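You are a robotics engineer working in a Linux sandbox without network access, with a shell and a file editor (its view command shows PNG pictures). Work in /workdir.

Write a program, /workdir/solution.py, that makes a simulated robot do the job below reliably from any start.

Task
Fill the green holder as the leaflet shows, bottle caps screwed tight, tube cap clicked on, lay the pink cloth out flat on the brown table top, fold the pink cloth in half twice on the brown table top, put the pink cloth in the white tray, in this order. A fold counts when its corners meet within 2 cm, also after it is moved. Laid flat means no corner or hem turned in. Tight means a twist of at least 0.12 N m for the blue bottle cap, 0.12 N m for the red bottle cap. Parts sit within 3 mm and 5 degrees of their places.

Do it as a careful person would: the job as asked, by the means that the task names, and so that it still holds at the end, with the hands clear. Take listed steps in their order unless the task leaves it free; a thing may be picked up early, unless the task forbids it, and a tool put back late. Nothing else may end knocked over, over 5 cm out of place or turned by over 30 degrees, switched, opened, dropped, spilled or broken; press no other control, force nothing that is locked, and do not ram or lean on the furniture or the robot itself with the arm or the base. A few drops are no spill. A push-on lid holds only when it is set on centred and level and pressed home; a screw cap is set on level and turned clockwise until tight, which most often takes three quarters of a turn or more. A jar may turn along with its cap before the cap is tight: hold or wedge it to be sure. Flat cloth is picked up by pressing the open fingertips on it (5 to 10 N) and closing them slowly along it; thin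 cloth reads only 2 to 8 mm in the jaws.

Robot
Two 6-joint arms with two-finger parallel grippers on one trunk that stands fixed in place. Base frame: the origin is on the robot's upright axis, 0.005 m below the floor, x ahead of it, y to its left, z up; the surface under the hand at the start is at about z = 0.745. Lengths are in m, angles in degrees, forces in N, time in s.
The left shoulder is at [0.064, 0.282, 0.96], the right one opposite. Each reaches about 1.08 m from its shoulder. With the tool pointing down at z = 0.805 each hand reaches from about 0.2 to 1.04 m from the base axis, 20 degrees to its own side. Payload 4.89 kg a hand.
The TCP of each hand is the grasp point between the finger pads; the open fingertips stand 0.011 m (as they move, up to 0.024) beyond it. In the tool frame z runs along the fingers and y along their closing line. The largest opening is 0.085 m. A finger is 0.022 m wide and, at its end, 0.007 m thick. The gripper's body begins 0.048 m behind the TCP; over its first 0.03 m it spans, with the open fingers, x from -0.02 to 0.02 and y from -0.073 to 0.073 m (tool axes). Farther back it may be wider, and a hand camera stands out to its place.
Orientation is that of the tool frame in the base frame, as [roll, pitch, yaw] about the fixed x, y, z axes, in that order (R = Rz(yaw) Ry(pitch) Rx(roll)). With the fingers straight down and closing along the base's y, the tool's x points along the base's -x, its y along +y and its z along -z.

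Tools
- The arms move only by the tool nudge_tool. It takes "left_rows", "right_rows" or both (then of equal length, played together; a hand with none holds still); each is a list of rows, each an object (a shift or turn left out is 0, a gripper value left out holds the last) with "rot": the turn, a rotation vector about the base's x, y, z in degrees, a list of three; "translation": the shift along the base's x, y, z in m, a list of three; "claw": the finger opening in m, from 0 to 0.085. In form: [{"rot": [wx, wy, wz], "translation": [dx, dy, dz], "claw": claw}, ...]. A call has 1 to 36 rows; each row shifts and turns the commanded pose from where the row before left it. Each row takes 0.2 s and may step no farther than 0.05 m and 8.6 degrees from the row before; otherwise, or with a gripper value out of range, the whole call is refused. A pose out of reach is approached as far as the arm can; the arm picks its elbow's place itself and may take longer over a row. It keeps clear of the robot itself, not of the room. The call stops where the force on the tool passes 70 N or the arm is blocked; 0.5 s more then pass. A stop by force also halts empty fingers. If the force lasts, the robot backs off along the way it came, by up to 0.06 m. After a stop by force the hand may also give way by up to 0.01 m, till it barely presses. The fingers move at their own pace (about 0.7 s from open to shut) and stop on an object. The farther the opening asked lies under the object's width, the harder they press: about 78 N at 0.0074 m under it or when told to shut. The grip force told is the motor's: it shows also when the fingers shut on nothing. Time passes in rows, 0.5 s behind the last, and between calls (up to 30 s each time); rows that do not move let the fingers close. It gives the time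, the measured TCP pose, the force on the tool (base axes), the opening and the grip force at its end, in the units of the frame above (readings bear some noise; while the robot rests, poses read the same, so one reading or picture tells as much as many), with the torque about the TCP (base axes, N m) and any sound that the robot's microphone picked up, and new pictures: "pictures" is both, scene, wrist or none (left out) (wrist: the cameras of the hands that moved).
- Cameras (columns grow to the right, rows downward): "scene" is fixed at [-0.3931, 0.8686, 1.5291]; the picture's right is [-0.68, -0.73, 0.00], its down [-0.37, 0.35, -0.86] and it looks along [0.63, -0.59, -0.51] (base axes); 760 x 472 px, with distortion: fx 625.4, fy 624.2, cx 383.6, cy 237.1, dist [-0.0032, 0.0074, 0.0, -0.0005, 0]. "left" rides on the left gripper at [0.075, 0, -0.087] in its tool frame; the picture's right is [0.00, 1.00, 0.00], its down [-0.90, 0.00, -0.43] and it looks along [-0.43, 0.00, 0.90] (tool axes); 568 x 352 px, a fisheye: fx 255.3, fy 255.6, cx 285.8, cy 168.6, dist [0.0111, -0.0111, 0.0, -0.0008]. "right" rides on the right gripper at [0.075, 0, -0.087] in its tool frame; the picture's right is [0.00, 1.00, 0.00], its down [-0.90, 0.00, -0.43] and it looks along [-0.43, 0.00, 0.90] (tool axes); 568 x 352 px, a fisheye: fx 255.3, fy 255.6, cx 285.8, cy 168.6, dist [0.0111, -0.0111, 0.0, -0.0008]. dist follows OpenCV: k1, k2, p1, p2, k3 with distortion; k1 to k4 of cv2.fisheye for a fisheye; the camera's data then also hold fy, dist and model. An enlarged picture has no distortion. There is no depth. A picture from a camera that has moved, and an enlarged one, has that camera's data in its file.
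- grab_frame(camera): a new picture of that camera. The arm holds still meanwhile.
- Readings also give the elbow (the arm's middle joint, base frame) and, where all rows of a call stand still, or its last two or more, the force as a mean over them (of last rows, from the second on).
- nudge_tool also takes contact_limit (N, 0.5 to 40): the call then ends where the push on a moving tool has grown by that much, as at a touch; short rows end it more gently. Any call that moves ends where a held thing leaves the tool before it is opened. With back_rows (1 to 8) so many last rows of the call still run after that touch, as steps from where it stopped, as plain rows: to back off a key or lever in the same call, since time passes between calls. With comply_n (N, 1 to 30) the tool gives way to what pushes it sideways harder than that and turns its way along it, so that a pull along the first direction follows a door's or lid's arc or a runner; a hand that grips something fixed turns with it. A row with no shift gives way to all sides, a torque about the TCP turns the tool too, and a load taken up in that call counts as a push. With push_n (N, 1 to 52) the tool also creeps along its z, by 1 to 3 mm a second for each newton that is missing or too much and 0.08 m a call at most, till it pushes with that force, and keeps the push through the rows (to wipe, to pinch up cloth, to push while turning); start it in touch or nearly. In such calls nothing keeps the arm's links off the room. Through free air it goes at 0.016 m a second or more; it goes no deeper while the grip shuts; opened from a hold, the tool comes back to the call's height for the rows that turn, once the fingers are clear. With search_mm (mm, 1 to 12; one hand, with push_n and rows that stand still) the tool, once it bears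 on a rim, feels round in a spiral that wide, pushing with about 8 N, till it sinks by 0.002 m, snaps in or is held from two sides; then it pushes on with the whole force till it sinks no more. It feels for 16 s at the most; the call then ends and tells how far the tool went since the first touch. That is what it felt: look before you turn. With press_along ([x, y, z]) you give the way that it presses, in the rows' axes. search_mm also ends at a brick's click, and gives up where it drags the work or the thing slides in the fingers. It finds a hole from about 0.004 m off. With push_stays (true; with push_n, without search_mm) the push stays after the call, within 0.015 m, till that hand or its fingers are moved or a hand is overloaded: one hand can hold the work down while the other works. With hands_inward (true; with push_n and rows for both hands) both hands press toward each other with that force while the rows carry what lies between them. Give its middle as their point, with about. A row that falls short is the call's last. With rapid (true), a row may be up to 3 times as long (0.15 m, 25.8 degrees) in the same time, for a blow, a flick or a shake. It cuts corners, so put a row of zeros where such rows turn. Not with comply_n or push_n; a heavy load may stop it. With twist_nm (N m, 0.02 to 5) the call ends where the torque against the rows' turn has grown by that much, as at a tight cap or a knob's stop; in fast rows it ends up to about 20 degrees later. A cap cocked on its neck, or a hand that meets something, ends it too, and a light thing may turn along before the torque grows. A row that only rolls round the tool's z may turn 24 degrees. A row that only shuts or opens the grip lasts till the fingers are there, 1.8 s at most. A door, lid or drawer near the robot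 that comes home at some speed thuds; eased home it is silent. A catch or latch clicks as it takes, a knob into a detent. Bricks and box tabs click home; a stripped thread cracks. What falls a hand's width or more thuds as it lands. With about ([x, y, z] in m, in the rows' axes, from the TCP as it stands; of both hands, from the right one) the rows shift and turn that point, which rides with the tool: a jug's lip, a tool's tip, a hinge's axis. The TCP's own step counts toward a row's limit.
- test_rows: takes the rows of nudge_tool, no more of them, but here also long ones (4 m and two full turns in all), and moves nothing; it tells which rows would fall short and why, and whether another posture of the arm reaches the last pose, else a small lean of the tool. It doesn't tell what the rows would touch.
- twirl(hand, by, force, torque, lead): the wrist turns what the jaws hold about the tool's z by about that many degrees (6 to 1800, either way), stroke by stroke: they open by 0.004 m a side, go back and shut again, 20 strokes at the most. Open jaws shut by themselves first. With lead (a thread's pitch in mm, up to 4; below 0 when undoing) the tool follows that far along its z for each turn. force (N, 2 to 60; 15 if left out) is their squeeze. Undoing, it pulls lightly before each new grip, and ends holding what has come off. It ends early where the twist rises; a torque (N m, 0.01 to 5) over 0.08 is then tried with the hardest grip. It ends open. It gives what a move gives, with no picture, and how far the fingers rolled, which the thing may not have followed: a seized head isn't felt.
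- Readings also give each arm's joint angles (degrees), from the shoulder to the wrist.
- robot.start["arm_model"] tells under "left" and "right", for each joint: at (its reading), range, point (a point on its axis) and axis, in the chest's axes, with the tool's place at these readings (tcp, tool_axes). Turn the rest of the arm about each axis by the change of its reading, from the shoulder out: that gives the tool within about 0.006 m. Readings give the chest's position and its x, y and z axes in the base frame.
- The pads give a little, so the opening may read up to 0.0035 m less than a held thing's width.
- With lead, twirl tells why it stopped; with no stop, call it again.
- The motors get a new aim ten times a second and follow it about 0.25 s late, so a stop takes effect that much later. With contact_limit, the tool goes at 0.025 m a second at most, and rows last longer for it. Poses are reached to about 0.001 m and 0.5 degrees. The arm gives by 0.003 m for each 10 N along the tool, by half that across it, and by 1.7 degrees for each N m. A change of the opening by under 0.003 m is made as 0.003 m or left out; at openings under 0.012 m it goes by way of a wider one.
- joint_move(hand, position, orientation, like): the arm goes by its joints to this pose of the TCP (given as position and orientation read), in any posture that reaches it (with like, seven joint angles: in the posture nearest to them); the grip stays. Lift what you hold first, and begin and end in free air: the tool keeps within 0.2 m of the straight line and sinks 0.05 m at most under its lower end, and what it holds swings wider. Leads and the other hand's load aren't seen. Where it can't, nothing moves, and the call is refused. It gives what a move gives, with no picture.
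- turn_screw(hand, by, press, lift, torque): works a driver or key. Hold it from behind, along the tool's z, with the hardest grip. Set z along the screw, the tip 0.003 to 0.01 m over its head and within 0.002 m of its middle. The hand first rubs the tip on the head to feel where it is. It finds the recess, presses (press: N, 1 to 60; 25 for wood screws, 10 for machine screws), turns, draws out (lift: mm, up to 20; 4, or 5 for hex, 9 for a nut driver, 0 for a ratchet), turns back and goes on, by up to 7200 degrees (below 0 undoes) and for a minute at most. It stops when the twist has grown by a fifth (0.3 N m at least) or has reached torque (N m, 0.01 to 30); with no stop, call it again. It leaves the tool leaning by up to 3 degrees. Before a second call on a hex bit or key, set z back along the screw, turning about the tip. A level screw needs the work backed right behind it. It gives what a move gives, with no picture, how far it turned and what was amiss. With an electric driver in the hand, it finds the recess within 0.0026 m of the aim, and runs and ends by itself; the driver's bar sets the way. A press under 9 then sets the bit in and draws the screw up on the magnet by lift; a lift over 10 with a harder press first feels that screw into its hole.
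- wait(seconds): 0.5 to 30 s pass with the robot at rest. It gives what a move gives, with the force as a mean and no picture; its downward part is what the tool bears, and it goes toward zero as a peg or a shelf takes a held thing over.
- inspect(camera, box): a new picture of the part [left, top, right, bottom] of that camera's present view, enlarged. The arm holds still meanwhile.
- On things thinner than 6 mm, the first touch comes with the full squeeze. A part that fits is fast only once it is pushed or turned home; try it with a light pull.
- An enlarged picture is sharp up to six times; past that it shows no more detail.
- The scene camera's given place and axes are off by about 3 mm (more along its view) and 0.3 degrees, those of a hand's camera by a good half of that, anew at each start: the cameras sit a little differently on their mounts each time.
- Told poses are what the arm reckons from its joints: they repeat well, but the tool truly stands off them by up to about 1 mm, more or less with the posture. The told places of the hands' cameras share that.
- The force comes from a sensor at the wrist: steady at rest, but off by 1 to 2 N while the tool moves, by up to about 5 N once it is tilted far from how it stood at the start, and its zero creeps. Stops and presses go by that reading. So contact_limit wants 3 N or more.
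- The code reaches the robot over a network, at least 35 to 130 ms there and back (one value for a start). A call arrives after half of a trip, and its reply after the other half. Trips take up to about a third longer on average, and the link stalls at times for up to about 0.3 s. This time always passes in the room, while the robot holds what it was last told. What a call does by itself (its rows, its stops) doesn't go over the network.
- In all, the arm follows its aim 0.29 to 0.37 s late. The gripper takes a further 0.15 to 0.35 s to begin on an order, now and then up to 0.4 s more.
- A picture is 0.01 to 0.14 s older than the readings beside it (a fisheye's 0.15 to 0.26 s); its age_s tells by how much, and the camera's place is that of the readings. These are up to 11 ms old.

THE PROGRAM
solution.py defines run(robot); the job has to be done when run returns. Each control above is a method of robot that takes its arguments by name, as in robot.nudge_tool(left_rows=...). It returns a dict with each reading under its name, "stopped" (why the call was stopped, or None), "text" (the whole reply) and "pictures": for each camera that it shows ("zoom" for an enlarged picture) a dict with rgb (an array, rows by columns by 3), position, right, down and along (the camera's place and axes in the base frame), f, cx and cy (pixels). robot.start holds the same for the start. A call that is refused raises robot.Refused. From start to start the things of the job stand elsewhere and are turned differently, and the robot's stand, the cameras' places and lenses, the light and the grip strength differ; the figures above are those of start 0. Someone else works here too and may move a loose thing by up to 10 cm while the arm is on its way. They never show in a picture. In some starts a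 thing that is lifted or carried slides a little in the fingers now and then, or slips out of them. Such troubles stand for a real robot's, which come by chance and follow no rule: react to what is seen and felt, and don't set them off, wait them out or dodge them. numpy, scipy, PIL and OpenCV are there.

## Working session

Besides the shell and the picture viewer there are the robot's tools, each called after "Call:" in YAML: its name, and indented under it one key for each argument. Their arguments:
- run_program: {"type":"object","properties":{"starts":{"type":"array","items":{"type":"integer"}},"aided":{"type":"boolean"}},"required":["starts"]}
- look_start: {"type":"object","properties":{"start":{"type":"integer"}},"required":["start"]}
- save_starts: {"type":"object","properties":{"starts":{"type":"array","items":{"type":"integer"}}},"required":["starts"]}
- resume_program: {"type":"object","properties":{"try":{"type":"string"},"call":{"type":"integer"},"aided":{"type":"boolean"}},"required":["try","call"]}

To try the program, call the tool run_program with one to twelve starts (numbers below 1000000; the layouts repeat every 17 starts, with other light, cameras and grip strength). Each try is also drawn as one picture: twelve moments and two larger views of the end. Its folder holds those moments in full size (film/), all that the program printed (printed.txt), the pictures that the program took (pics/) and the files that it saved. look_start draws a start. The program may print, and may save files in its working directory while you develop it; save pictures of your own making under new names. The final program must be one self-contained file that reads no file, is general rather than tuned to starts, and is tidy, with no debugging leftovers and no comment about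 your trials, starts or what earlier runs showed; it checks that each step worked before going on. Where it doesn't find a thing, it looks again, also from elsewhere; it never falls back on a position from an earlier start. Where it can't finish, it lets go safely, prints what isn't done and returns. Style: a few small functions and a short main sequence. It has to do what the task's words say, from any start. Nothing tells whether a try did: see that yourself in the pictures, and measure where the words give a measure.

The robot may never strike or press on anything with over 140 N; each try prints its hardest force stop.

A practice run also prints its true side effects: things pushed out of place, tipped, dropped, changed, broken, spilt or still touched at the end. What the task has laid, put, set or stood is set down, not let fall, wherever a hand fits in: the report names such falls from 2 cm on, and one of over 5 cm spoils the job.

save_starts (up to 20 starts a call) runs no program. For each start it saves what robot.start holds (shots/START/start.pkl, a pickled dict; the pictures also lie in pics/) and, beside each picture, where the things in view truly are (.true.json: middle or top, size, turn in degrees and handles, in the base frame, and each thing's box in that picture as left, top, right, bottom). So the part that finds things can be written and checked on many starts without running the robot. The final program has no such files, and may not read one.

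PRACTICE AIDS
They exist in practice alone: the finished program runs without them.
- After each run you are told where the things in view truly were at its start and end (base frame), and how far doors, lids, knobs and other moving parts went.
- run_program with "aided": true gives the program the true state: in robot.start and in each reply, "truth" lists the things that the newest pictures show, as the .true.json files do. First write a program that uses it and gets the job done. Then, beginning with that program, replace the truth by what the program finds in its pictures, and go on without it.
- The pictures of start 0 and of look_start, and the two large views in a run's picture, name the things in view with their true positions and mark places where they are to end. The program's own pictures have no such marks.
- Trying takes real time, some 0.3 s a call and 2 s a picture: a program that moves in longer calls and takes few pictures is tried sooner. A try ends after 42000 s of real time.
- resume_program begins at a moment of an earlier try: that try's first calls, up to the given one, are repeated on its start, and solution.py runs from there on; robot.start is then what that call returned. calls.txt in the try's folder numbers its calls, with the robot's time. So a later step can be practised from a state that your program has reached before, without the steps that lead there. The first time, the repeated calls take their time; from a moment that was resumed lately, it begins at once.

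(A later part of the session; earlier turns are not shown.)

```bash
cd /workdir && cat src/30_fit.py src/40_scene.py
```

```text
# ---------------------------------------------------------------- fitting shapes to pictures

def solid(sections, offset=(0, 0, 0)):
    """Corner points of a convex body from its sections: (z, half x, half y, corner radius), in mm."""
    c, s, _ = np.array([level(angle) for angle in np.arange(5.625, 360, 11.25)]).T
    rings = [np.c_[np.sign(c) * (a - r) + r * c, np.sign(s) * (b - r) + r * s, np.full(len(c), z)]
             for z, a, b, r in sections]
    return np.concatenate(rings) / 1000 + offset


def shadow(view, pose, solids):
    """The pixels that the solids cover."""
    mask = np.zeros(view.shape, np.uint8)
    for corners in solids:
        hull = cv2.convexHull(np.int32(np.clip(view.pixels(pose(corners)), -4000, 4000) * 16))
        cv2.fillConvexPoly(mask, hull, 1, shift=4)
    return mask


def around(loop, spots, step):
    """Points round a closed loop, evenly spread by its spots, each with a second one a little farther on."""
    run = np.r_[0, np.cumsum(norm(spots - np.roll(spots, -1, axis=0)))]
    marks = np.arange(step / 2, run[-1] - step / 4, step)
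    return np.stack([np.stack([np.interp(at, run, np.r_[axis, axis[0]]) for axis in loop.T], axis=1)
                     for at in (marks, marks + step / 4)], axis=1)


def silhouette(view, pose, solids):
    """The solids' common outline in a view, clockwise, as pairs of points in their own frame."""
    inside, pairs = cv2.erode(shadow(view, pose, solids), np.ones((5, 5), np.uint8)), []
    for corners in solids:
        spots = np.float32(view.pixels(pose(corners)))
        order = cv2.convexHull(spots, returnPoints=False)[:, 0]
        pairs.append(around(corners[order], spots[order], max(2.0, cv2.arcLength(spots[order], True) / 150)))
    pairs = np.concatenate(pairs)
    return pairs[sample(inside, view.pixels(pose(pairs)))[:, 0] == 0]


def sample(image, spots):
    return cv2.remap(np.float32(image), *np.float32(spots).transpose(2, 0, 1), cv2.INTER_LINEAR,
                     borderMode=cv2.BORDER_REPLICATE)


def edges(view, mask, spots, normals, reach):
    """How far along each normal the mask ends at an edge of the picture; nan where it does not."""
    steps = np.arange(-reach - 3, reach + 3.01, 0.25)
    lines = spots[:, None] + normals[:, None] * steps[:, None]
    leaving = -ndimage.gaussian_filter1d(sample(mask, lines), 8, axis=1, order=1) * 20
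    contrast = norm(ndimage.gaussian_filter1d(sample(np.sqrt(view.rgb), lines), 3, axis=1, order=1))
    score = (leaving > 0.5) * (abs(steps) <= reach) * contrast ** 0.5 / (1 + (steps / reach) ** 2)
    return np.where(score.max(axis=1) > 0, steps[score.argmax(axis=1)], np.nan)


def fit(view, mask, outline, pose, freedom, hidden=0, reach=0.005):
    """Shift and turn a shape till its outline lies on the mask's edges; gives the pose and the share that agrees.

    freedom tells how far it may go along (m) and about (degrees) x, y and z; hidden pixels do not count.
    """
    scale = np.r_[freedom[:3], np.radians(freedom[3:])]
    placed = lambda u: pose.varied(u * scale)
    hidden = cv2.dilate(np.zeros(view.shape, np.uint8) | hidden, np.ones((7, 7), np.uint8))
    u, grain = np.zeros(6), norm(pose.p - view.camera.p) / view.f
    for span in np.maximum(np.array([reach, reach * 0.6, 0.0015, 0.001]) / grain, 2.5):
        pairs = outline(placed(u))
        spots = view.pixels(placed(u)(pairs))
        shown = view.holds(spots[:, 0], 4) & (sample(hidden, spots)[:, 0] == 0) if len(pairs) else []
        if np.sum(shown) < 12:
            return pose, 0.0
        points, spots = pairs[shown, 0], spots[shown]
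        normals = unit(spots[:, 1] - spots[:, 0])[:, ::-1] * (1, -1)
        goals = spots[:, 0] + normals * edges(view, mask, spots[:, 0], normals, span)[:, None]
        misses = lambda u: np.sum((view.pixels(placed(u)(points)) - goals) * normals, axis=1)
        costs = lambda u: np.r_[np.nan_to_num(np.arcsinh(misses(u) / max(span / 5, 0.5))), u]
        u = least_squares(costs, u, max_nfev=12).x
    return placed(u), np.sum(abs(misses(u)) < max(1.4, 0.0009 / grain)) / max(len(points), len(pairs) / 4)


# ---------------------------------------------------------------- the hand's own shape

def fingertip(opening):
    """How far the fingertips stand beyond the TCP."""
    return np.sqrt(0.0571 ** 2 - (opening / 2 - 0.0054) ** 2) - 0.0324


def both_fingers(sections, opening, outward):
    return [solid(sections, (0, side * (opening / 2 + outward), fingertip(opening))) for side in (1, -1)]


@functools.cache
def pads(opening):
    return both_fingers([(z, half, 3.2, 0) for z, half in ((-37, 11), (-4, 11), (-1.2, 9.8), (0, 7))], opening, 0.0032)


def fingers(opening):
    """Pads, finger backs, links and palm, in the tool frame."""
    links = [np.array([(x, side * y, z) for x in (-half, half)]) for side in (1, -1) for half, y, z in (
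        (0.016, opening / 2, fingertip(opening) - 0.038), (0.016, opening / 2 + 0.014, fingertip(opening) - 0.038),
        (0.012, opening / 2 + 0.034, fingertip(opening) - 0.046), (0.014, 0.075, -0.075), (0.02, 0.01, -0.085))]
    return (pads(opening) + both_fingers([(-38, 8, 4, 0), (-13, 8, 4, 0), (-7, 5, 3, 0)], opening, 0.010)
            + [np.concatenate(links[:5]), np.concatenate(links[5:]), solid([(-100, 20, 45, 0), (-48, 20, 15, 0)])])


@functools.cache
def hand_points(opening):
    """Points spread over the whole hand with its wrist and camera, in the tool frame."""
    rest = [solid([(-260, 45, 45, 45), (-100, 38, 38, 38)]), solid([(-125, 80, 18, 0), (-83, 80, 18, 0)], (0.022, 0, 0))]
    return np.concatenate([spread(corners) for corners in fingers(opening) + rest])


@functools.cache
def hand_tree():
    return KDTree(hand_points(OPEN))


def hand_gap(other):
    """How near the hands are, with the other one at a pose in this one's frame."""
    return hand_tree().query(other(hand_points(OPEN)), distance_upper_bound=0.02)[0].min()


def spread(corners):
    """Points all over the surface of a convex body."""
    shares = np.array([(a, b, 12 - a - b) for a in range(13) for b in range(13 - a)]) / 12
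    points = (shares @ corners[ConvexHull(corners).simplices]).reshape(-1, 3)
    grid = np.clip(np.ptp(corners, axis=0).max() / 12, 0.003, 0.012)
    return np.r_[np.unique(corners, axis=0), points[np.unique(np.round(points / grid), axis=0, return_index=True)[1]]]


def calibrate(rig, hand):
    """Correct the told place of a hand's camera by where it sees its own fingertips."""
    tool, opening = rig.pose(hand), rig.width(hand)
    view = picture(rig, hand, tool(np.concatenate(pads(opening + 0.015) + pads(opening - 0.025))))

    def outline(pose):
        pairs = silhouette(view, pose, pads(opening))
        _, aside, along = pairs[:, 0].T
        return pairs[((abs(aside) < opening / 2 + 0.003) | (along > fingertip(opening) - 0.006)) & (along > -0.015)]

    dark = view.mask("black") | view.mask("white") & (view.light < 0.1)
    seen, share = fit(view, dark, outline, tool, (0.003, 0.003, 0.003, 0, 0, 0))
    if share > 0.7:
        rig.mount[hand] = view.told.inv() @ view.camera.shifted(tool.p - seen.p)
    return share > 0.7


# ---------------------------------------------------------------- the things and the holder

def turned(*profile):
    """Sections of a round body from (z, radius) pairs."""
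    return [(z, r, r, r) for z, r in profile]


def rounded(a, b, height, r):
    """Sections of a box with rounded edges."""
    steps = ((0, 1), (0.3 * r, 0.3), (r, 0), (height - r, 0), (height - 0.3 * r, 0.3), (height, 1))
    return [(z, a - r * inset, b - r * inset, r * (1 - inset) + 0.1) for z, inset in steps]


def distance_to(sections, points):
    """About how far points (in the body's frame) are outside a body."""
    z, *sizes = np.array(sections, float).T / 1000
    a, b, r = (np.interp(points[:, 2], z, size) for size in sizes)
    corner = abs(points[:, :2]) - np.c_[a - r, b - r]
    out = np.c_[norm(np.maximum(corner, 0)) + np.minimum(corner.max(axis=1), 0) - r,
                np.maximum(z[0] - points[:, 2], points[:, 2] - z[-1])]
    return norm(np.maximum(out, 0)) + np.minimum(out.max(axis=1), 0)


class Thing:
    """A loose part: convex bodies round its z axis, from its foot up, and where it was seen last.

    It is held at the height hold, squeezed by give (mm). A dark end is not fitted; it only tells how the thing lies.
    """

    def __init__(self, name, colours, bodies, hold, dark_end=None, give=4):
        self.name, self.colours, self.hold, self.give = name, colours, hold / 1000, give / 1000
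        self.bodies, self.dark_end = bodies + [dark_end] * bool(dark_end), dark_end
        self.solids = [solid(body) for body in bodies]
        self.corners = np.concatenate([solid(body) for body in self.bodies])
        self.points = np.concatenate([spread(solid(body)) for body in self.bodies])
        self.half = np.array(bodies[0])[:, 1:3].max(axis=0) / 1000
        self.round, self.height = np.ptp(self.half) < 0.002, self.corners[:, 2].max()
        self.pose, self.trust, self.home = None, 0.0, False

    @property
    def upright(self):
        return self.pose.R[2, 2] > 0.97

    @property
    def middle(self):
        return self.pose(Z * self.height / 2)

    def mask(self, view):
        return cv2.morphologyEx(np.uint8(view.mask(*self.colours)), cv2.MORPH_CLOSE, np.ones((3, 3), np.uint8))

    def fit(self, view, pose, freedom, hidden=0):
        return fit(view, self.mask(view), lambda at: silhouette(view, at, self.solids), pose, freedom, view.hidden | hidden)

    def rests(self):
        """The ways it can lie on a level surface: for each face, its poses all the way round."""
        for R in [np.eye(3), turn(X, 90)] + [turn(Y, 90)] * (not self.round):
            yaws = [0] if self.round and R[2, 2] > 0.5 else range(0, 360, 12)
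            yield [Pose(Z * -np.min(self.corners @ R[2]), turn(Z, yaw) @ R) for yaw in yaws]

    def laid_over(self, view, hull, pose):
        """A pose shifted to lie under a patch of a picture, and how well the two overlap."""
        seen = np.concatenate(self.solids)
        for _ in range(3):
            drawn = cv2.convexHull(np.float32(view.pixels(pose(seen))))
            middles = view.on_plane([middle_of(hull), middle_of(drawn)], pose(seen)[:, 2].mean())
            pose = pose.shifted(middles[0] - middles[1])
        both = cv2.intersectConvexConvex(hull, drawn)[0]
        overlap = both / (cv2.contourArea(hull) + cv2.contourArea(drawn) - both)
        return pose, overlap * self.end_seen(view, pose)

    def shows(self, view, pose, *colours):
        """How much of its place in a picture has one of the colours."""
        place = cv2.erode(shadow(view, pose, self.solids), np.ones((3, 3), np.uint8)) > 0
        return view.mask(*colours)[place].sum() / max(place.sum(), 1)

    def sighting(self, view, guess):
        """The fitted pose on the table, and how far outline and colours bear it out."""
        pose, share = self.fit(view, guess, ANY_PLACE)
        tint = self.shows(view, pose, *self.colours) ** 0.5 * min(1, self.shows(view, pose, self.colours[0]) / 0.35)
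        whole = view.holds(view.pixels(pose(np.concatenate(self.solids)))).mean()
        return pose, share * tint * whole * self.end_seen(view, pose) * (1 if self.dark_end or pose.R[2, 2] > 0.9 else 0.9)

    def end_seen(self, view, pose):
        """A factor from 0.75 to 1 for how well a dark end shows where this pose puts it."""
        if not self.dark_end:
            return 1.0
        spots = view.pixels(pose(np.outer(np.linspace(0.72, 0.92, 6) * self.height, Z)))
        return 0.75 + 0.25 * np.mean((sample(view.light, spots[None]) < -0.4) & view.holds(spots))


def make_things():
    neck = [turned((61.5, 7.5), (70.5, 7.5), (74.5, 3.6)), turned((74, 3.7), (81, 1.9))]
    screw_cap = [turned((0, 11.3), (19.3, 11.3), (22.7, 9.6))]
    return {thing.name: thing for thing in (
        Thing("cleaner bottle", ("white", "blue", "teal"), [rounded(19, 12, 62, 4)] + neck, 47),
        Thing("anti-static bottle", ("white", "red", "orange"), [rounded(15, 11, 62, 4)] + neck, 47),
        Thing("block", ("teal",), [rounded(14, 20, 52.4, 3)], 39, give=9),
        Thing("blower", ("orange",), [turned((0, 11), (7, 16.6), (20, 18.3), (34, 19), (46, 17.6), (53, 12.6), (61, 4.5))],
              38, turned((61, 4.2), (92, 1.8)), give=8),
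        Thing("tube", ("purple",), [turned((0, 11), (61, 11)), turned((61, 8.4), (66, 7.8), (72, 3.4))], 48),
        Thing("brush", ("yellow",), [[(0, 6.2, 5.4, 4), (2, 8, 7, 5.5), (75, 8, 7, 5.5)]], 64, turned((75, 6.5), (115, 7.5))),
        Thing("blue cap", ("blue",), screw_cap, 14),
        Thing("red cap", ("red",), screw_cap, 14),
        Thing("tube cap", ("white",), [turned((0, 11.4), (15.8, 11.4))], 13))}


# The holder's frame lies in the middle of its top, with the labelled front toward -x.
HOLDER = [(-26, 31, 126, 0), (0, 31, 126, 0)]
POCKETS = {"cleaner bottle": (98, 12.7, 19.7, 0), "anti-static bottle": (52, 11.7, 15.7, 0),
           "brush": (18, 8.7, 8.7, 8.7), "tube": (-12, 11.7, 11.7, 11.7),
           "blower": (-54, 19.7, 19.7, 19.7), "block": (-101, 20.7, 14.7, 0)}
POCKET_DEPTH = 0.022
TABLE_FROM_HOLDER = Pose([0.059, -0.315, -0.026])
LEAFLET_FROM = 0.02
ANY_PLACE = (0.01, 0.01, 0, 0, 0, 10)


def holder_rims():
    loops = [solid(HOLDER[1:])[::-1]] + [solid([(0, *size)], Y * y / 1000) for y, *size in POCKETS.values()]
    return np.concatenate([around(loop, loop, 0.002) for loop in loops])


def fit_holder(view, pose, freedom, hidden=0, reach=0.005):
    green = view.mask("green")
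    top = green & (view.light > np.percentile(view.light[green], 75) - 0.4) if green.any() else green
    rims = holder_rims()
    rims = rims[view.holds(view.pixels(pose(rims[:, 0])))]
    return fit(view, top, lambda _: rims, pose, freedom, view.hidden | hidden, reach)


def find_holder(view, height):
    """The holder's pose, from the green patch that its rims fit best; None if there is none."""
    found = []
    for patch in outlines(view.mask("green"), 800)[:3]:
        middle, sides, angle = cv2.minAreaRect(np.float32(view.on_plane(patch, height)[:, :2]))
        for yaw in np.array([0, 180]) + angle + 90 * (sides[0] > sides[1]):
            guess = Pose(at_height(middle, height), turn(Z, yaw))
            found.append(fit_holder(view, guess, (0.01, 0.01, 0.015, 0, 0, 3), reach=0.012))
    pose, share = max(found, key=lambda each: each[1], default=(None, 0))
    return pose if share > 0.55 else None


class Scene:
    """What is known of the table: its frame, the holder, the things and the cloth."""

    def __init__(self, holder):
        self.holder, self.table = holder, holder @ TABLE_FROM_HOLDER
        self.z = self.table.p[2]
        self.things, self.cloth = make_things(), np.empty((0, 3))

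    def known(self, but=None):
        return [thing for thing in self.things.values() if thing.pose and thing is not but]

    def covered(self, view, things):
        return shadow(view, Pose(), [thing.pose(solid(body)) for thing in things for body in thing.bodies])

    def bare(self, view):
        """The pixels that show the table top in front of the leaflet, without the holder and what it holds."""
        area = [self.table([x, y, 0]) for x in (-0.338, LEAFLET_FROM) for y in (-0.22, 0.588)]
        taken = shadow(view, self.holder, [solid(HOLDER)]) | self.covered(view, [t for t in self.known() if t.home])
        return shadow(view, Pose(), [np.array(area)]) & ~taken

    def guesses(self, view, thing):
        """Resting poses that might explain a patch of the thing's colours."""
        mask = cv2.morphologyEx(thing.mask(view) & self.bare(view), cv2.MORPH_OPEN, np.ones((3, 3), np.uint8))
        for patch in outlines(mask, (0.012 * view.f / (view.camera.p[2] - self.z)) ** 2):
            hull, spot = cv2.convexHull(np.float32(patch)), view.on_plane(patch.mean(axis=0), self.z)[0]
            for rests in thing.rests():
                laid = sorted((thing.laid_over(view, hull, rest.shifted(spot)) for rest in rests), key=lambda g: -g[1])
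                yield from (pose for pose, overlap in laid[:3] if overlap > 0.5)

    def update(self, view):
        """Give each loose thing the place that a view, or else an earlier one, bears out best."""
        loose, sightings = [thing for thing in self.things.values() if not thing.home], []
        for thing in loose:
            guesses, thing.trust = list(self.guesses(view, thing)), thing.trust * 0.8
            if thing.pose and view.holds(view.pixels(thing.pose(thing.corners)), 8).all():
                guesses, thing.trust = guesses + [thing.pose], 0.0
                if thing.shows(view, thing.pose, "brown") > 0.5:
                    thing.pose = None
            sightings += [(*thing.sighting(view, guess), thing) for guess in guesses]
        for pose, trust, thing in sorted(sightings, key=lambda sighting: -sighting[1]):
            middle = pose(Z * thing.height / 2)
            rivals = [thing] + [other for other in loose if other.pose and norm((other.middle - middle)[:2]) < 0.019]
            if trust > max(0.6, *(rival.trust for rival in rivals)):
                for rival in rivals:
                    rival.pose, rival.trust = None, 0.0
                thing.pose, thing.trust = pose, trust
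        self.note_cloth(view)

    def note_cloth(self, view):
        pink = cv2.erode(np.uint8(view.mask("pink")) & self.bare(view), np.ones((7, 7), np.uint8))
        points = view.on_plane(np.argwhere(pink[::5, ::5])[:, ::-1] * 5, self.z + 0.01)
        self.cloth = np.r_[self.cloth[~view.holds(view.pixels(self.cloth))], points]

    def clearance(self, points, but=None):
        """How near points come to the holder, the leaflet and the things; the cloth may be brushed."""
        low = points[points[:, 2] < self.z + 0.15]
        x, y, z = self.table.inv()(points).T
        gaps = [np.maximum.reduce([LEAFLET_FROM + 0.4 * z - x, -0.12 - y, z - 0.28]).min()]
        for pose, bodies in [(self.holder, [HOLDER])] + [(each.pose, each.bodies) for each in self.known(but)]:
            near = pose.inv()(low[norm(low - pose.p) < 0.16])
            gaps += [distance_to(body, near).min() for body in bodies if len(near)]
        lowest = low[low[:, 2] < self.z + 0.025]
        if len(lowest) and len(self.cloth):
            gaps.append(0.002 + KDTree(self.cloth[:, :2]).query(lowest[:, :2])[0].min() / 2)
        return min(gaps)


def middle_of(polygon):
    moments = cv2.moments(polygon)
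    return np.array([moments["m10"], moments["m01"]]) / max(moments["m00"], 1e-9)
```

```bash
cd /workdir && cat src/50_kit.py
```

```text
# ---------------------------------------------------------------- filling the holder

HAND = "left"
CAPS = {"blue cap": "cleaner bottle", "red cap": "anti-static bottle", "tube cap": "tube"}
SCREW_CAPS = ("blue cap", "red cap")
LEAFLET_ORDER = ("cleaner bottle", "anti-static bottle", "blue cap", "red cap", "brush", "tube", "tube cap", "block", "blower")
CAP_SEAT = 0.062
PITCH = 3.0
TIGHT = 0.2
OVERHEAD = 0.135


@dataclass
class Grip:
    """A way to take a thing: the tool in the thing's frame, the width held and the opening to come with."""
    tool: Pose
    width: float
    opening: float


def travel(rig, scene, goal, held=None, **options):
    """Up, across and down: the empty hand over everything, a held thing no higher than the way asks."""
    start, points = rig.pose(HAND), hand_points(round(max(rig.width(HAND), options.get("claw", 0)), 2))
    if held:
        points = np.r_[points, (start.inv() @ held.pose)(held.points)]
    for height in scene.z + np.arange(0.04 if held else OVERHEAD, 0.2, 0.015):
        up, over = (pose.shifted(Z * max(0, height - pose(points)[:, 2].min())) for pose in (start, goal))
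        way = [rig.arm[HAND].between(up, over, share) for share in np.linspace(0, 1, 21)]
        way = [pose.shifted(Z * max(0, height - pose(points)[:, 2].min())) for pose in way]
        if not held or min(scene.clearance(pose(points), held) for pose in way) > 0.01:
            break
    stopped = rig.follow({HAND: way + [goal]}, step=0.035 if held else 0.045, rest=2, **options)
    if held:
        held.pose = rig.pose(HAND) @ start.inv() @ held.pose
    if stopped:
        raise Trouble("the hand was stopped on its way: " + stopped)


def look_at(rig, scene, target, radius, height):
    travel(rig, scene, viewpoint(rig.arm[HAND], target, height), claw=OPEN)
    return picture(rig, HAND, ring(target, radius))


def feel(rig, scene, point, sides):
    """Touch down on a point with the closed fingertips; tells how much higher than that they met something."""
    poses = [hand_down(point + Z * (fingertip(0) + 0.027), heading(scene.holder.R[:, 0]) + side) for side in sides]
    arm, now = rig.arm[HAND], rig.pose(HAND)
    travel(rig, scene, min(poses, key=lambda pose: abs(arm.roll(pose) - arm.roll(now))), claw=0)
    rig.shift(HAND, -Z * 0.035, step=0.002, contact_limit=4)
    return rig.pose(HAND).p[2] - fingertip(0) - point[2]


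def glimpse_holder(rig):
    height = rig.pose(HAND).p[2] + 0.12
    for spot in ([0.68, 0.27], [0.78, 0.15], [0.6, 0.4], [0.6, 0.05], [0.8, 0.4]):
        target = np.r_[spot, 0.77]
        rig.move(HAND, viewpoint(rig.arm[HAND], target, height - target[2]), rest=2)
        holder = find_holder(picture(rig, HAND, ring(target, 0.3)), target[2])
        if holder:
            return holder
    raise Trouble("the green holder was not found")


def find_scene(rig):
    """Measure the holder, and with it the table, by sight and touch; the touch also sets the camera's depth right."""
    scene = Scene(glimpse_holder(rig))
    for spot in ((-0.27, 0.3), (-0.27, 0.1), (-0.2, 0.42)):
        look_at(rig, scene, scene.table([*spot, 0]), 0.1, 0.3)
        if calibrate(rig, HAND):
            break
    view = look_at(rig, scene, scene.holder.p, 0.15, 0.22)
    holder, share = fit_holder(view, scene.holder, (0.005, 0.005, 0.01, 0, 0, 2))
    rise = feel(rig, Scene(holder), holder([-0.018, 0.003, 0]), (180,))
    if share < 0.5 or not -0.007 < rise < 0.01:
        raise Trouble("the green holder is not where it seemed to be")
    toward = view.tool(Z * fingertip(view.opening)) - view.camera.p
    rig.mount[HAND] = view.told.inv() @ view.camera.shifted(toward * rise / toward[2])
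    rig.shift(HAND, Z * 0.12)
    return Scene(fit_holder(view, holder.shifted(Z * rise), (0.005, 0.005, 0, 0, 0, 1))[0])


def survey(rig, scene, wanted):
    """Look over the table, from further places as long as a wanted thing is missing."""
    spots = ((-0.17, 0.4), (-0.17, 0.12), (-0.33, 0.15), (-0.33, 0.42), (-0.2, 0.58), (-0.03, 0.5), (-0.03, 0.2), (-0.1, -0.05))
    for number, spot in enumerate(spots):
        if number >= 2 and all(thing.pose for thing in wanted):
            break
        scene.update(look_at(rig, scene, scene.table([*spot, 0]), 0.21, 0.36))


def locate(rig, scene, thing):
    """See a thing and its neighbours from straight above."""
    for _ in range(4):
        if not thing.pose:
            survey(rig, scene, [thing])
        if not thing.pose:
            break
        middle = thing.middle
        scene.update(look_at(rig, scene, at_height(middle, scene.z), 0.14, 0.26))
        if thing.trust < 0.6:
            thing.pose = None
        elif norm(thing.middle - middle) < 0.03:
            return
    raise Trouble(f"the {thing.name} was not found")


def grips(thing):
    """Ways to take a thing where it is, with level jaws across its axis and the fingertips off its support."""
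    axis, support = thing.pose.R[:, 2], thing.pose(thing.corners)[:, 2].min()
    if abs(axis[2]) > 0.7:
        closings = [thing.pose.R @ level(spin) for spin in range(0, 360, 15 if thing.round else 90)]
    else:
        closings = [side * np.cross(axis, Z) for side in (1, -1)]
    for closing, lean in itertools.product(closings, (0, 15, -15, 30, -30, 45, -45, 60)):
        closing = unit(at_height(closing, 0))
        width = 2 * (thing.half[0] if thing.round else thing.half @ abs(closing @ thing.pose.R)[:2])
        tool = hand_down(thing.pose(Z * thing.hold), heading(closing) + 90, lean)
        tool = tool.shifted(tool.R[:, 2] * (0.01 - fingertip(width)))
        tool = tool.shifted(Z * max(0, support + 0.002 - tool(np.concatenate(pads(round(width, 3))))[:, 2].min()))
        for room in (0.018, 0.01):
            yield Grip(thing.pose.inv() @ tool, width, width + room)


def backed_off(tool, thing):
    """The tool drawn back along its z till the fingertips are clear of the thing's top."""
    local = (tool.inv() @ thing.pose)(thing.corners)
    between = local[abs(local[:, 0]) < 0.025, 2].min(initial=0.01)
    return tool.shifted(tool.R[:, 2] * (between - 0.034))


def room_for(rig, scene, thing, tool, opening):
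    """The clearance of the hand at a pose and on its way there; negative if it is out of reach."""
    way = [tool.shifted(-tool.R[:, 2] * back) for back in (0, 0.025, 0.05)]
    points = hand_points(round(opening, 3))
    if tool(points)[:, 2].min() < scene.z + 0.001 or not all(map(rig.arm[HAND].reaches, way + [way[-1].shifted(Z * 0.04)])):
        return -1.0
    return min(scene.clearance(pose(points), thing) for pose in way)


def plan(rig, scene, thing, ways, goals):
    """The grip and goal pose that leave the hand most room and least lean; None if it fits nowhere."""
    rated = {}

    def rate(tool, opening):
        key = (*tool.p.round(3), *tool.R.round(2).ravel(), round(opening, 3))
        if key not in rated:
            room = room_for(rig, scene, thing, tool, opening)
            lean = np.degrees(np.arccos(min(-tool.R[2, 2], 1)))
            rated[key] = (min(room, 0.008) - lean * 1e-4 - lean ** 2 * 4e-6 - abs(rig.arm[HAND].roll(tool)) * 1e-5
                          if room > 0.001 else -np.inf)
        return rated[key]

    options = [(rate(thing.pose @ grip.tool, grip.opening) + (grip.opening - 1.6 * grip.width) / 3, grip)
               for grip in ways]
    best, chosen = -np.inf, None
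    for taking, grip in sorted(options, key=lambda option: -option[0]):
        for goal in goals if taking + 0.008 > best else ():
            score = taking + rate(goal @ grip.tool, grip.width + 0.008)
            if score > best:
                best, chosen = score, (grip, goal)
    return chosen


def near_view(rig, *clouds):
    points = np.concatenate(clouds)
    return picture(rig, HAND, points + unit(points - points.mean(axis=0)) * 0.012)


def pick(rig, scene, thing, grip):
    """Hover, check that the thing is still there, and take it."""
    travel(rig, scene, backed_off(thing.pose @ grip.tool, thing), claw=grip.opening)
    view = near_view(rig, thing.pose(thing.corners))
    pose, share = thing.fit(view, thing.pose, (0.002, 0.002, 0, 0, 0, 2), scene.covered(view, scene.known(but=thing)))
    if share < 0.4 and thing.shows(view, thing.pose, "brown") > 0.25:
        raise Trouble(f"the {thing.name} is no longer where it was")
    thing.pose = pose = pose if share >= 0.4 else thing.pose
    rig.follow({HAND: [backed_off(pose @ grip.tool, thing)]})
    if rig.follow({HAND: [pose @ grip.tool]}, step=0.005, contact_limit=5):
        raise Trouble(f"the fingers met something at the {thing.name}")
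    rig.grip([HAND], grip.width - thing.give)
    if not holding(rig, thing, grip):
        raise Trouble(f"the {thing.name} is not in the jaws")
    tool = rig.pose(HAND)
    thing.pose = pose.shifted(tool.R[:, 1] * ((tool.p - pose(Z * thing.hold)) @ tool.R[:, 1]))


def holding(rig, thing, grip):
    return abs(rig.width(HAND) - grip.width) < thing.give + 0.0005 and rig.reading[HAND + "_grip_force"] > 4


def move_held(rig, thing, *stops, **options):
    """Bring a held thing straight through poses, and keep track of it."""
    held = rig.pose(HAND).inv() @ thing.pose
    way = [a.toward(b, share) for a, b in zip((thing.pose,) + stops, stops) for share in (0.25, 0.5, 0.75, 1)]
    stopped = rig.follow({HAND: [pose @ held.inv() for pose in way]}, **options)
    thing.pose = rig.pose(HAND) @ held
    return stopped


def carry(rig, scene, thing, goal):
    travel(rig, scene, goal @ thing.pose.inv() @ rig.pose(HAND), thing)


def let_go(rig, thing, grip):
    rig.grip([HAND], grip.width + 0.008)
    rig.follow({HAND: [backed_off(rig.pose(HAND), thing)]}, step=0.012, rest=2)


def set_down(rig, scene, thing, grip, place):
    carry(rig, scene, thing, place.shifted(Z * 0.02))
    move_held(rig, thing, place.shifted(-Z * 0.005), step=0.003, contact_limit=4)
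    let_go(rig, thing, grip)
    thing.pose = place


def goals_of(scene, thing):
    """The poses in which a thing is home: a box either way round, a round thing turned any way."""
    if thing.name in CAPS:
        home = Pose(scene.things[CAPS[thing.name]].pose(Z * CAP_SEAT), scene.holder.R)
    else:
        home = scene.holder @ Pose([0, POCKETS[thing.name][0] / 1000, -POCKET_DEPTH], turn(Z, -90))
    spins = range(0, 360, 15 if thing.round else 180)
    return [home @ Pose(R=turn(Z, spin)) for spin in spins]


def free_places(scene, thing):
    """Resting poses at the roomiest spot near a thing: upright, or lying if it is too slim to stand."""
    spots = [scene.table([x, y, 0]) for x in np.arange(-0.28, -0.13, 0.02) for y in np.arange(0.1, 0.52, 0.02)]
    room = lambda spot: scene.clearance(np.array([spot + Z * 0.01]), thing)
    spot = max(spots, key=lambda spot: min(room(spot), 0.08) - 0.05 * norm(spot - thing.pose.p))
    rest = list(thing.rests())[int(thing.height > 8 * thing.half[0])][0]
    rest = rest.shifted(-at_height(rest(Z * thing.height / 2), 0))
    return [Pose(spot, turn(Z, yaw)) @ rest for yaw in range(0, 360, 30)]


def line_up(rig, scene, thing, goal):
    """Hold the thing over its pocket, and correct the goal by the holder as the hand sees it from there."""
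    carry(rig, scene, thing, goal.shifted(Z * (POCKET_DEPTH + 0.011)))
    view = near_view(rig, thing.pose(thing.corners), ring(at_height(goal.p, scene.holder.p[2]), 0.05))
    seen, share = fit_holder(view, scene.holder, (0.002, 0.002, 0, 0, 0, 0), scene.covered(view, scene.known()))
    return goal.shifted(seen.p - scene.holder.p) if share > 0.4 and view.tool.R[2, 2] < -0.8 else goal


def corner_first(rig, scene, thing, goal):
    """Dip the foot's corner into the pocket, bring it up against the walls and stand the thing up there."""
    lead, mouth = scene.holder.R @ unit([-1, -1, 0]), goal.shifted(Z * POCKET_DEPTH)
    tipped = lambda aside, up, degrees: mouth.varied(np.r_[lead * aside + Z * up, np.cross(Z, lead) * np.radians(degrees)])
    move_held(rig, thing, tipped(-0.003, 0.011, 7), step=0.004, degrees=2)
    if move_held(rig, thing, tipped(-0.003, -0.0005, 7), step=0.0015, contact_limit=4):
        mouth = mouth.shifted(Z * (thing.pose.p[2] - mouth.p[2] + 0.001))
    move_held(rig, thing, tipped(0.0015, -0.0005, 7), tipped(0.0015, -0.0025, 0), tipped(0, -0.004, 0), step=0.0015, degrees=1)


def lower_home(rig, thing, goal, slack):
    """Lower a held thing till it sits; feel for the opening if it lands on the rim."""
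    move_held(rig, thing, goal.shifted(-Z * 0.003), step=0.002, contact_limit=6)
    if thing.pose.p[2] > goal.p[2] + slack:
        held = rig.pose(HAND).inv() @ thing.pose
        rig.rows({HAND: [{}] * 3}, push_n=10, search_mm=4, press_along=[0, 0, -1])
        thing.pose = rig.pose(HAND) @ held
    if thing.pose.p[2] > goal.p[2] + slack:
        raise Trouble(f"the {thing.name} does not go in")


def fasten(rig, scene, thing, grip):
    """Screw tight or click on what needs it, and let go; tells whether that worked and the top is at its height."""
    done = True
    if thing.name in SCREW_CAPS:
        done = "torque" in str(rig.call("twirl", hand=HAND, by=1200, force=15, torque=TIGHT, lead=PITCH)["stopped"])
    let_go(rig, thing, grip)
    rise = feel(rig, scene, thing.pose(Z * thing.height), (90, 270))
    if thing.name == "tube cap" and abs(rise) < 0.005:
        rig.rows({HAND: [{}] * 12}, push_n=52, press_along=[0, 0, -1])
        return "snap" in rig.heard
    return done and abs(rise) < 0.003


def take_again(rig, scene, thing, grip, hold):
    """Take a badly seated thing where it was let go; a screw cap is undone first."""
    travel(rig, scene, backed_off(hold, thing).shifted(Z * 0.02), claw=grip.opening)
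    rig.follow({HAND: [hold]}, step=0.004, contact_limit=5)
    if thing.name in SCREW_CAPS:
        rig.call("twirl", hand=HAND, by=-1000, force=15, lead=-PITCH)
    rig.grip([HAND], grip.width - thing.give)
    thing.pose = rig.pose(HAND) @ grip.tool.inv()


def seat(rig, scene, thing, grip, goal):
    """Set a held thing in its pocket or on its neck, and make it fast."""
    if thing.name in CAPS:
        carry(rig, scene, thing, goal.shifted(Z * (scene.things[CAPS[thing.name]].height - CAP_SEAT + 0.008)))
    else:
        goal = line_up(rig, scene, thing, goal)
        corner_first(rig, scene, thing, goal)
    rig.heard = ""
    lower_home(rig, thing, goal, 0.012)
    if not holding(rig, thing, grip):
        raise Trouble(f"the {thing.name} has left the jaws")
    thing.pose, hold = goal, rig.pose(HAND)
    thing.home = fasten(rig, scene, thing, grip)
    if not thing.home:
        take_again(rig, scene, thing, grip, hold)
        raise Trouble(f"the {thing.name} did not sit right")


def install(rig, scene, thing):
    """Take a thing from the table and seat it; where no grip allows that, move it to a free spot instead."""
    locate(rig, scene, thing)
    ways = list(grips(thing))
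    straight = [grip for grip in ways if thing.name not in CAPS or grip.tool.R[2, 2] < -0.999]
    direct = plan(rig, scene, thing, straight, goals_of(scene, thing))
    grip, goal = direct or plan(rig, scene, thing, ways, free_places(scene, thing)) or (None, None)
    if not grip:
        raise Trouble(f"the hand has no room to take the {thing.name}")
    pick(rig, scene, thing, grip)
    origin = thing.pose
    try:
        (seat if direct else set_down)(rig, scene, thing, grip, goal)
    except Trouble:
        if holding(rig, thing, grip):
            set_down(rig, scene, thing, grip, origin)
        raise


def fill_holder(rig, scene):
    survey(rig, scene, scene.things.values())
    for name in LEAFLET_ORDER:
        thing = scene.things[name]
        for _ in range(7):
            try:
                install(rig, scene, thing)
            except Trouble as trouble:
                print("Trying again:", trouble)
                rig.shift(HAND, Z * 0.04, claw=rig.width(HAND) + 0.006)
            if thing.home:
                break
        else:
            raise Trouble(f"the {name} is not in its place")
```

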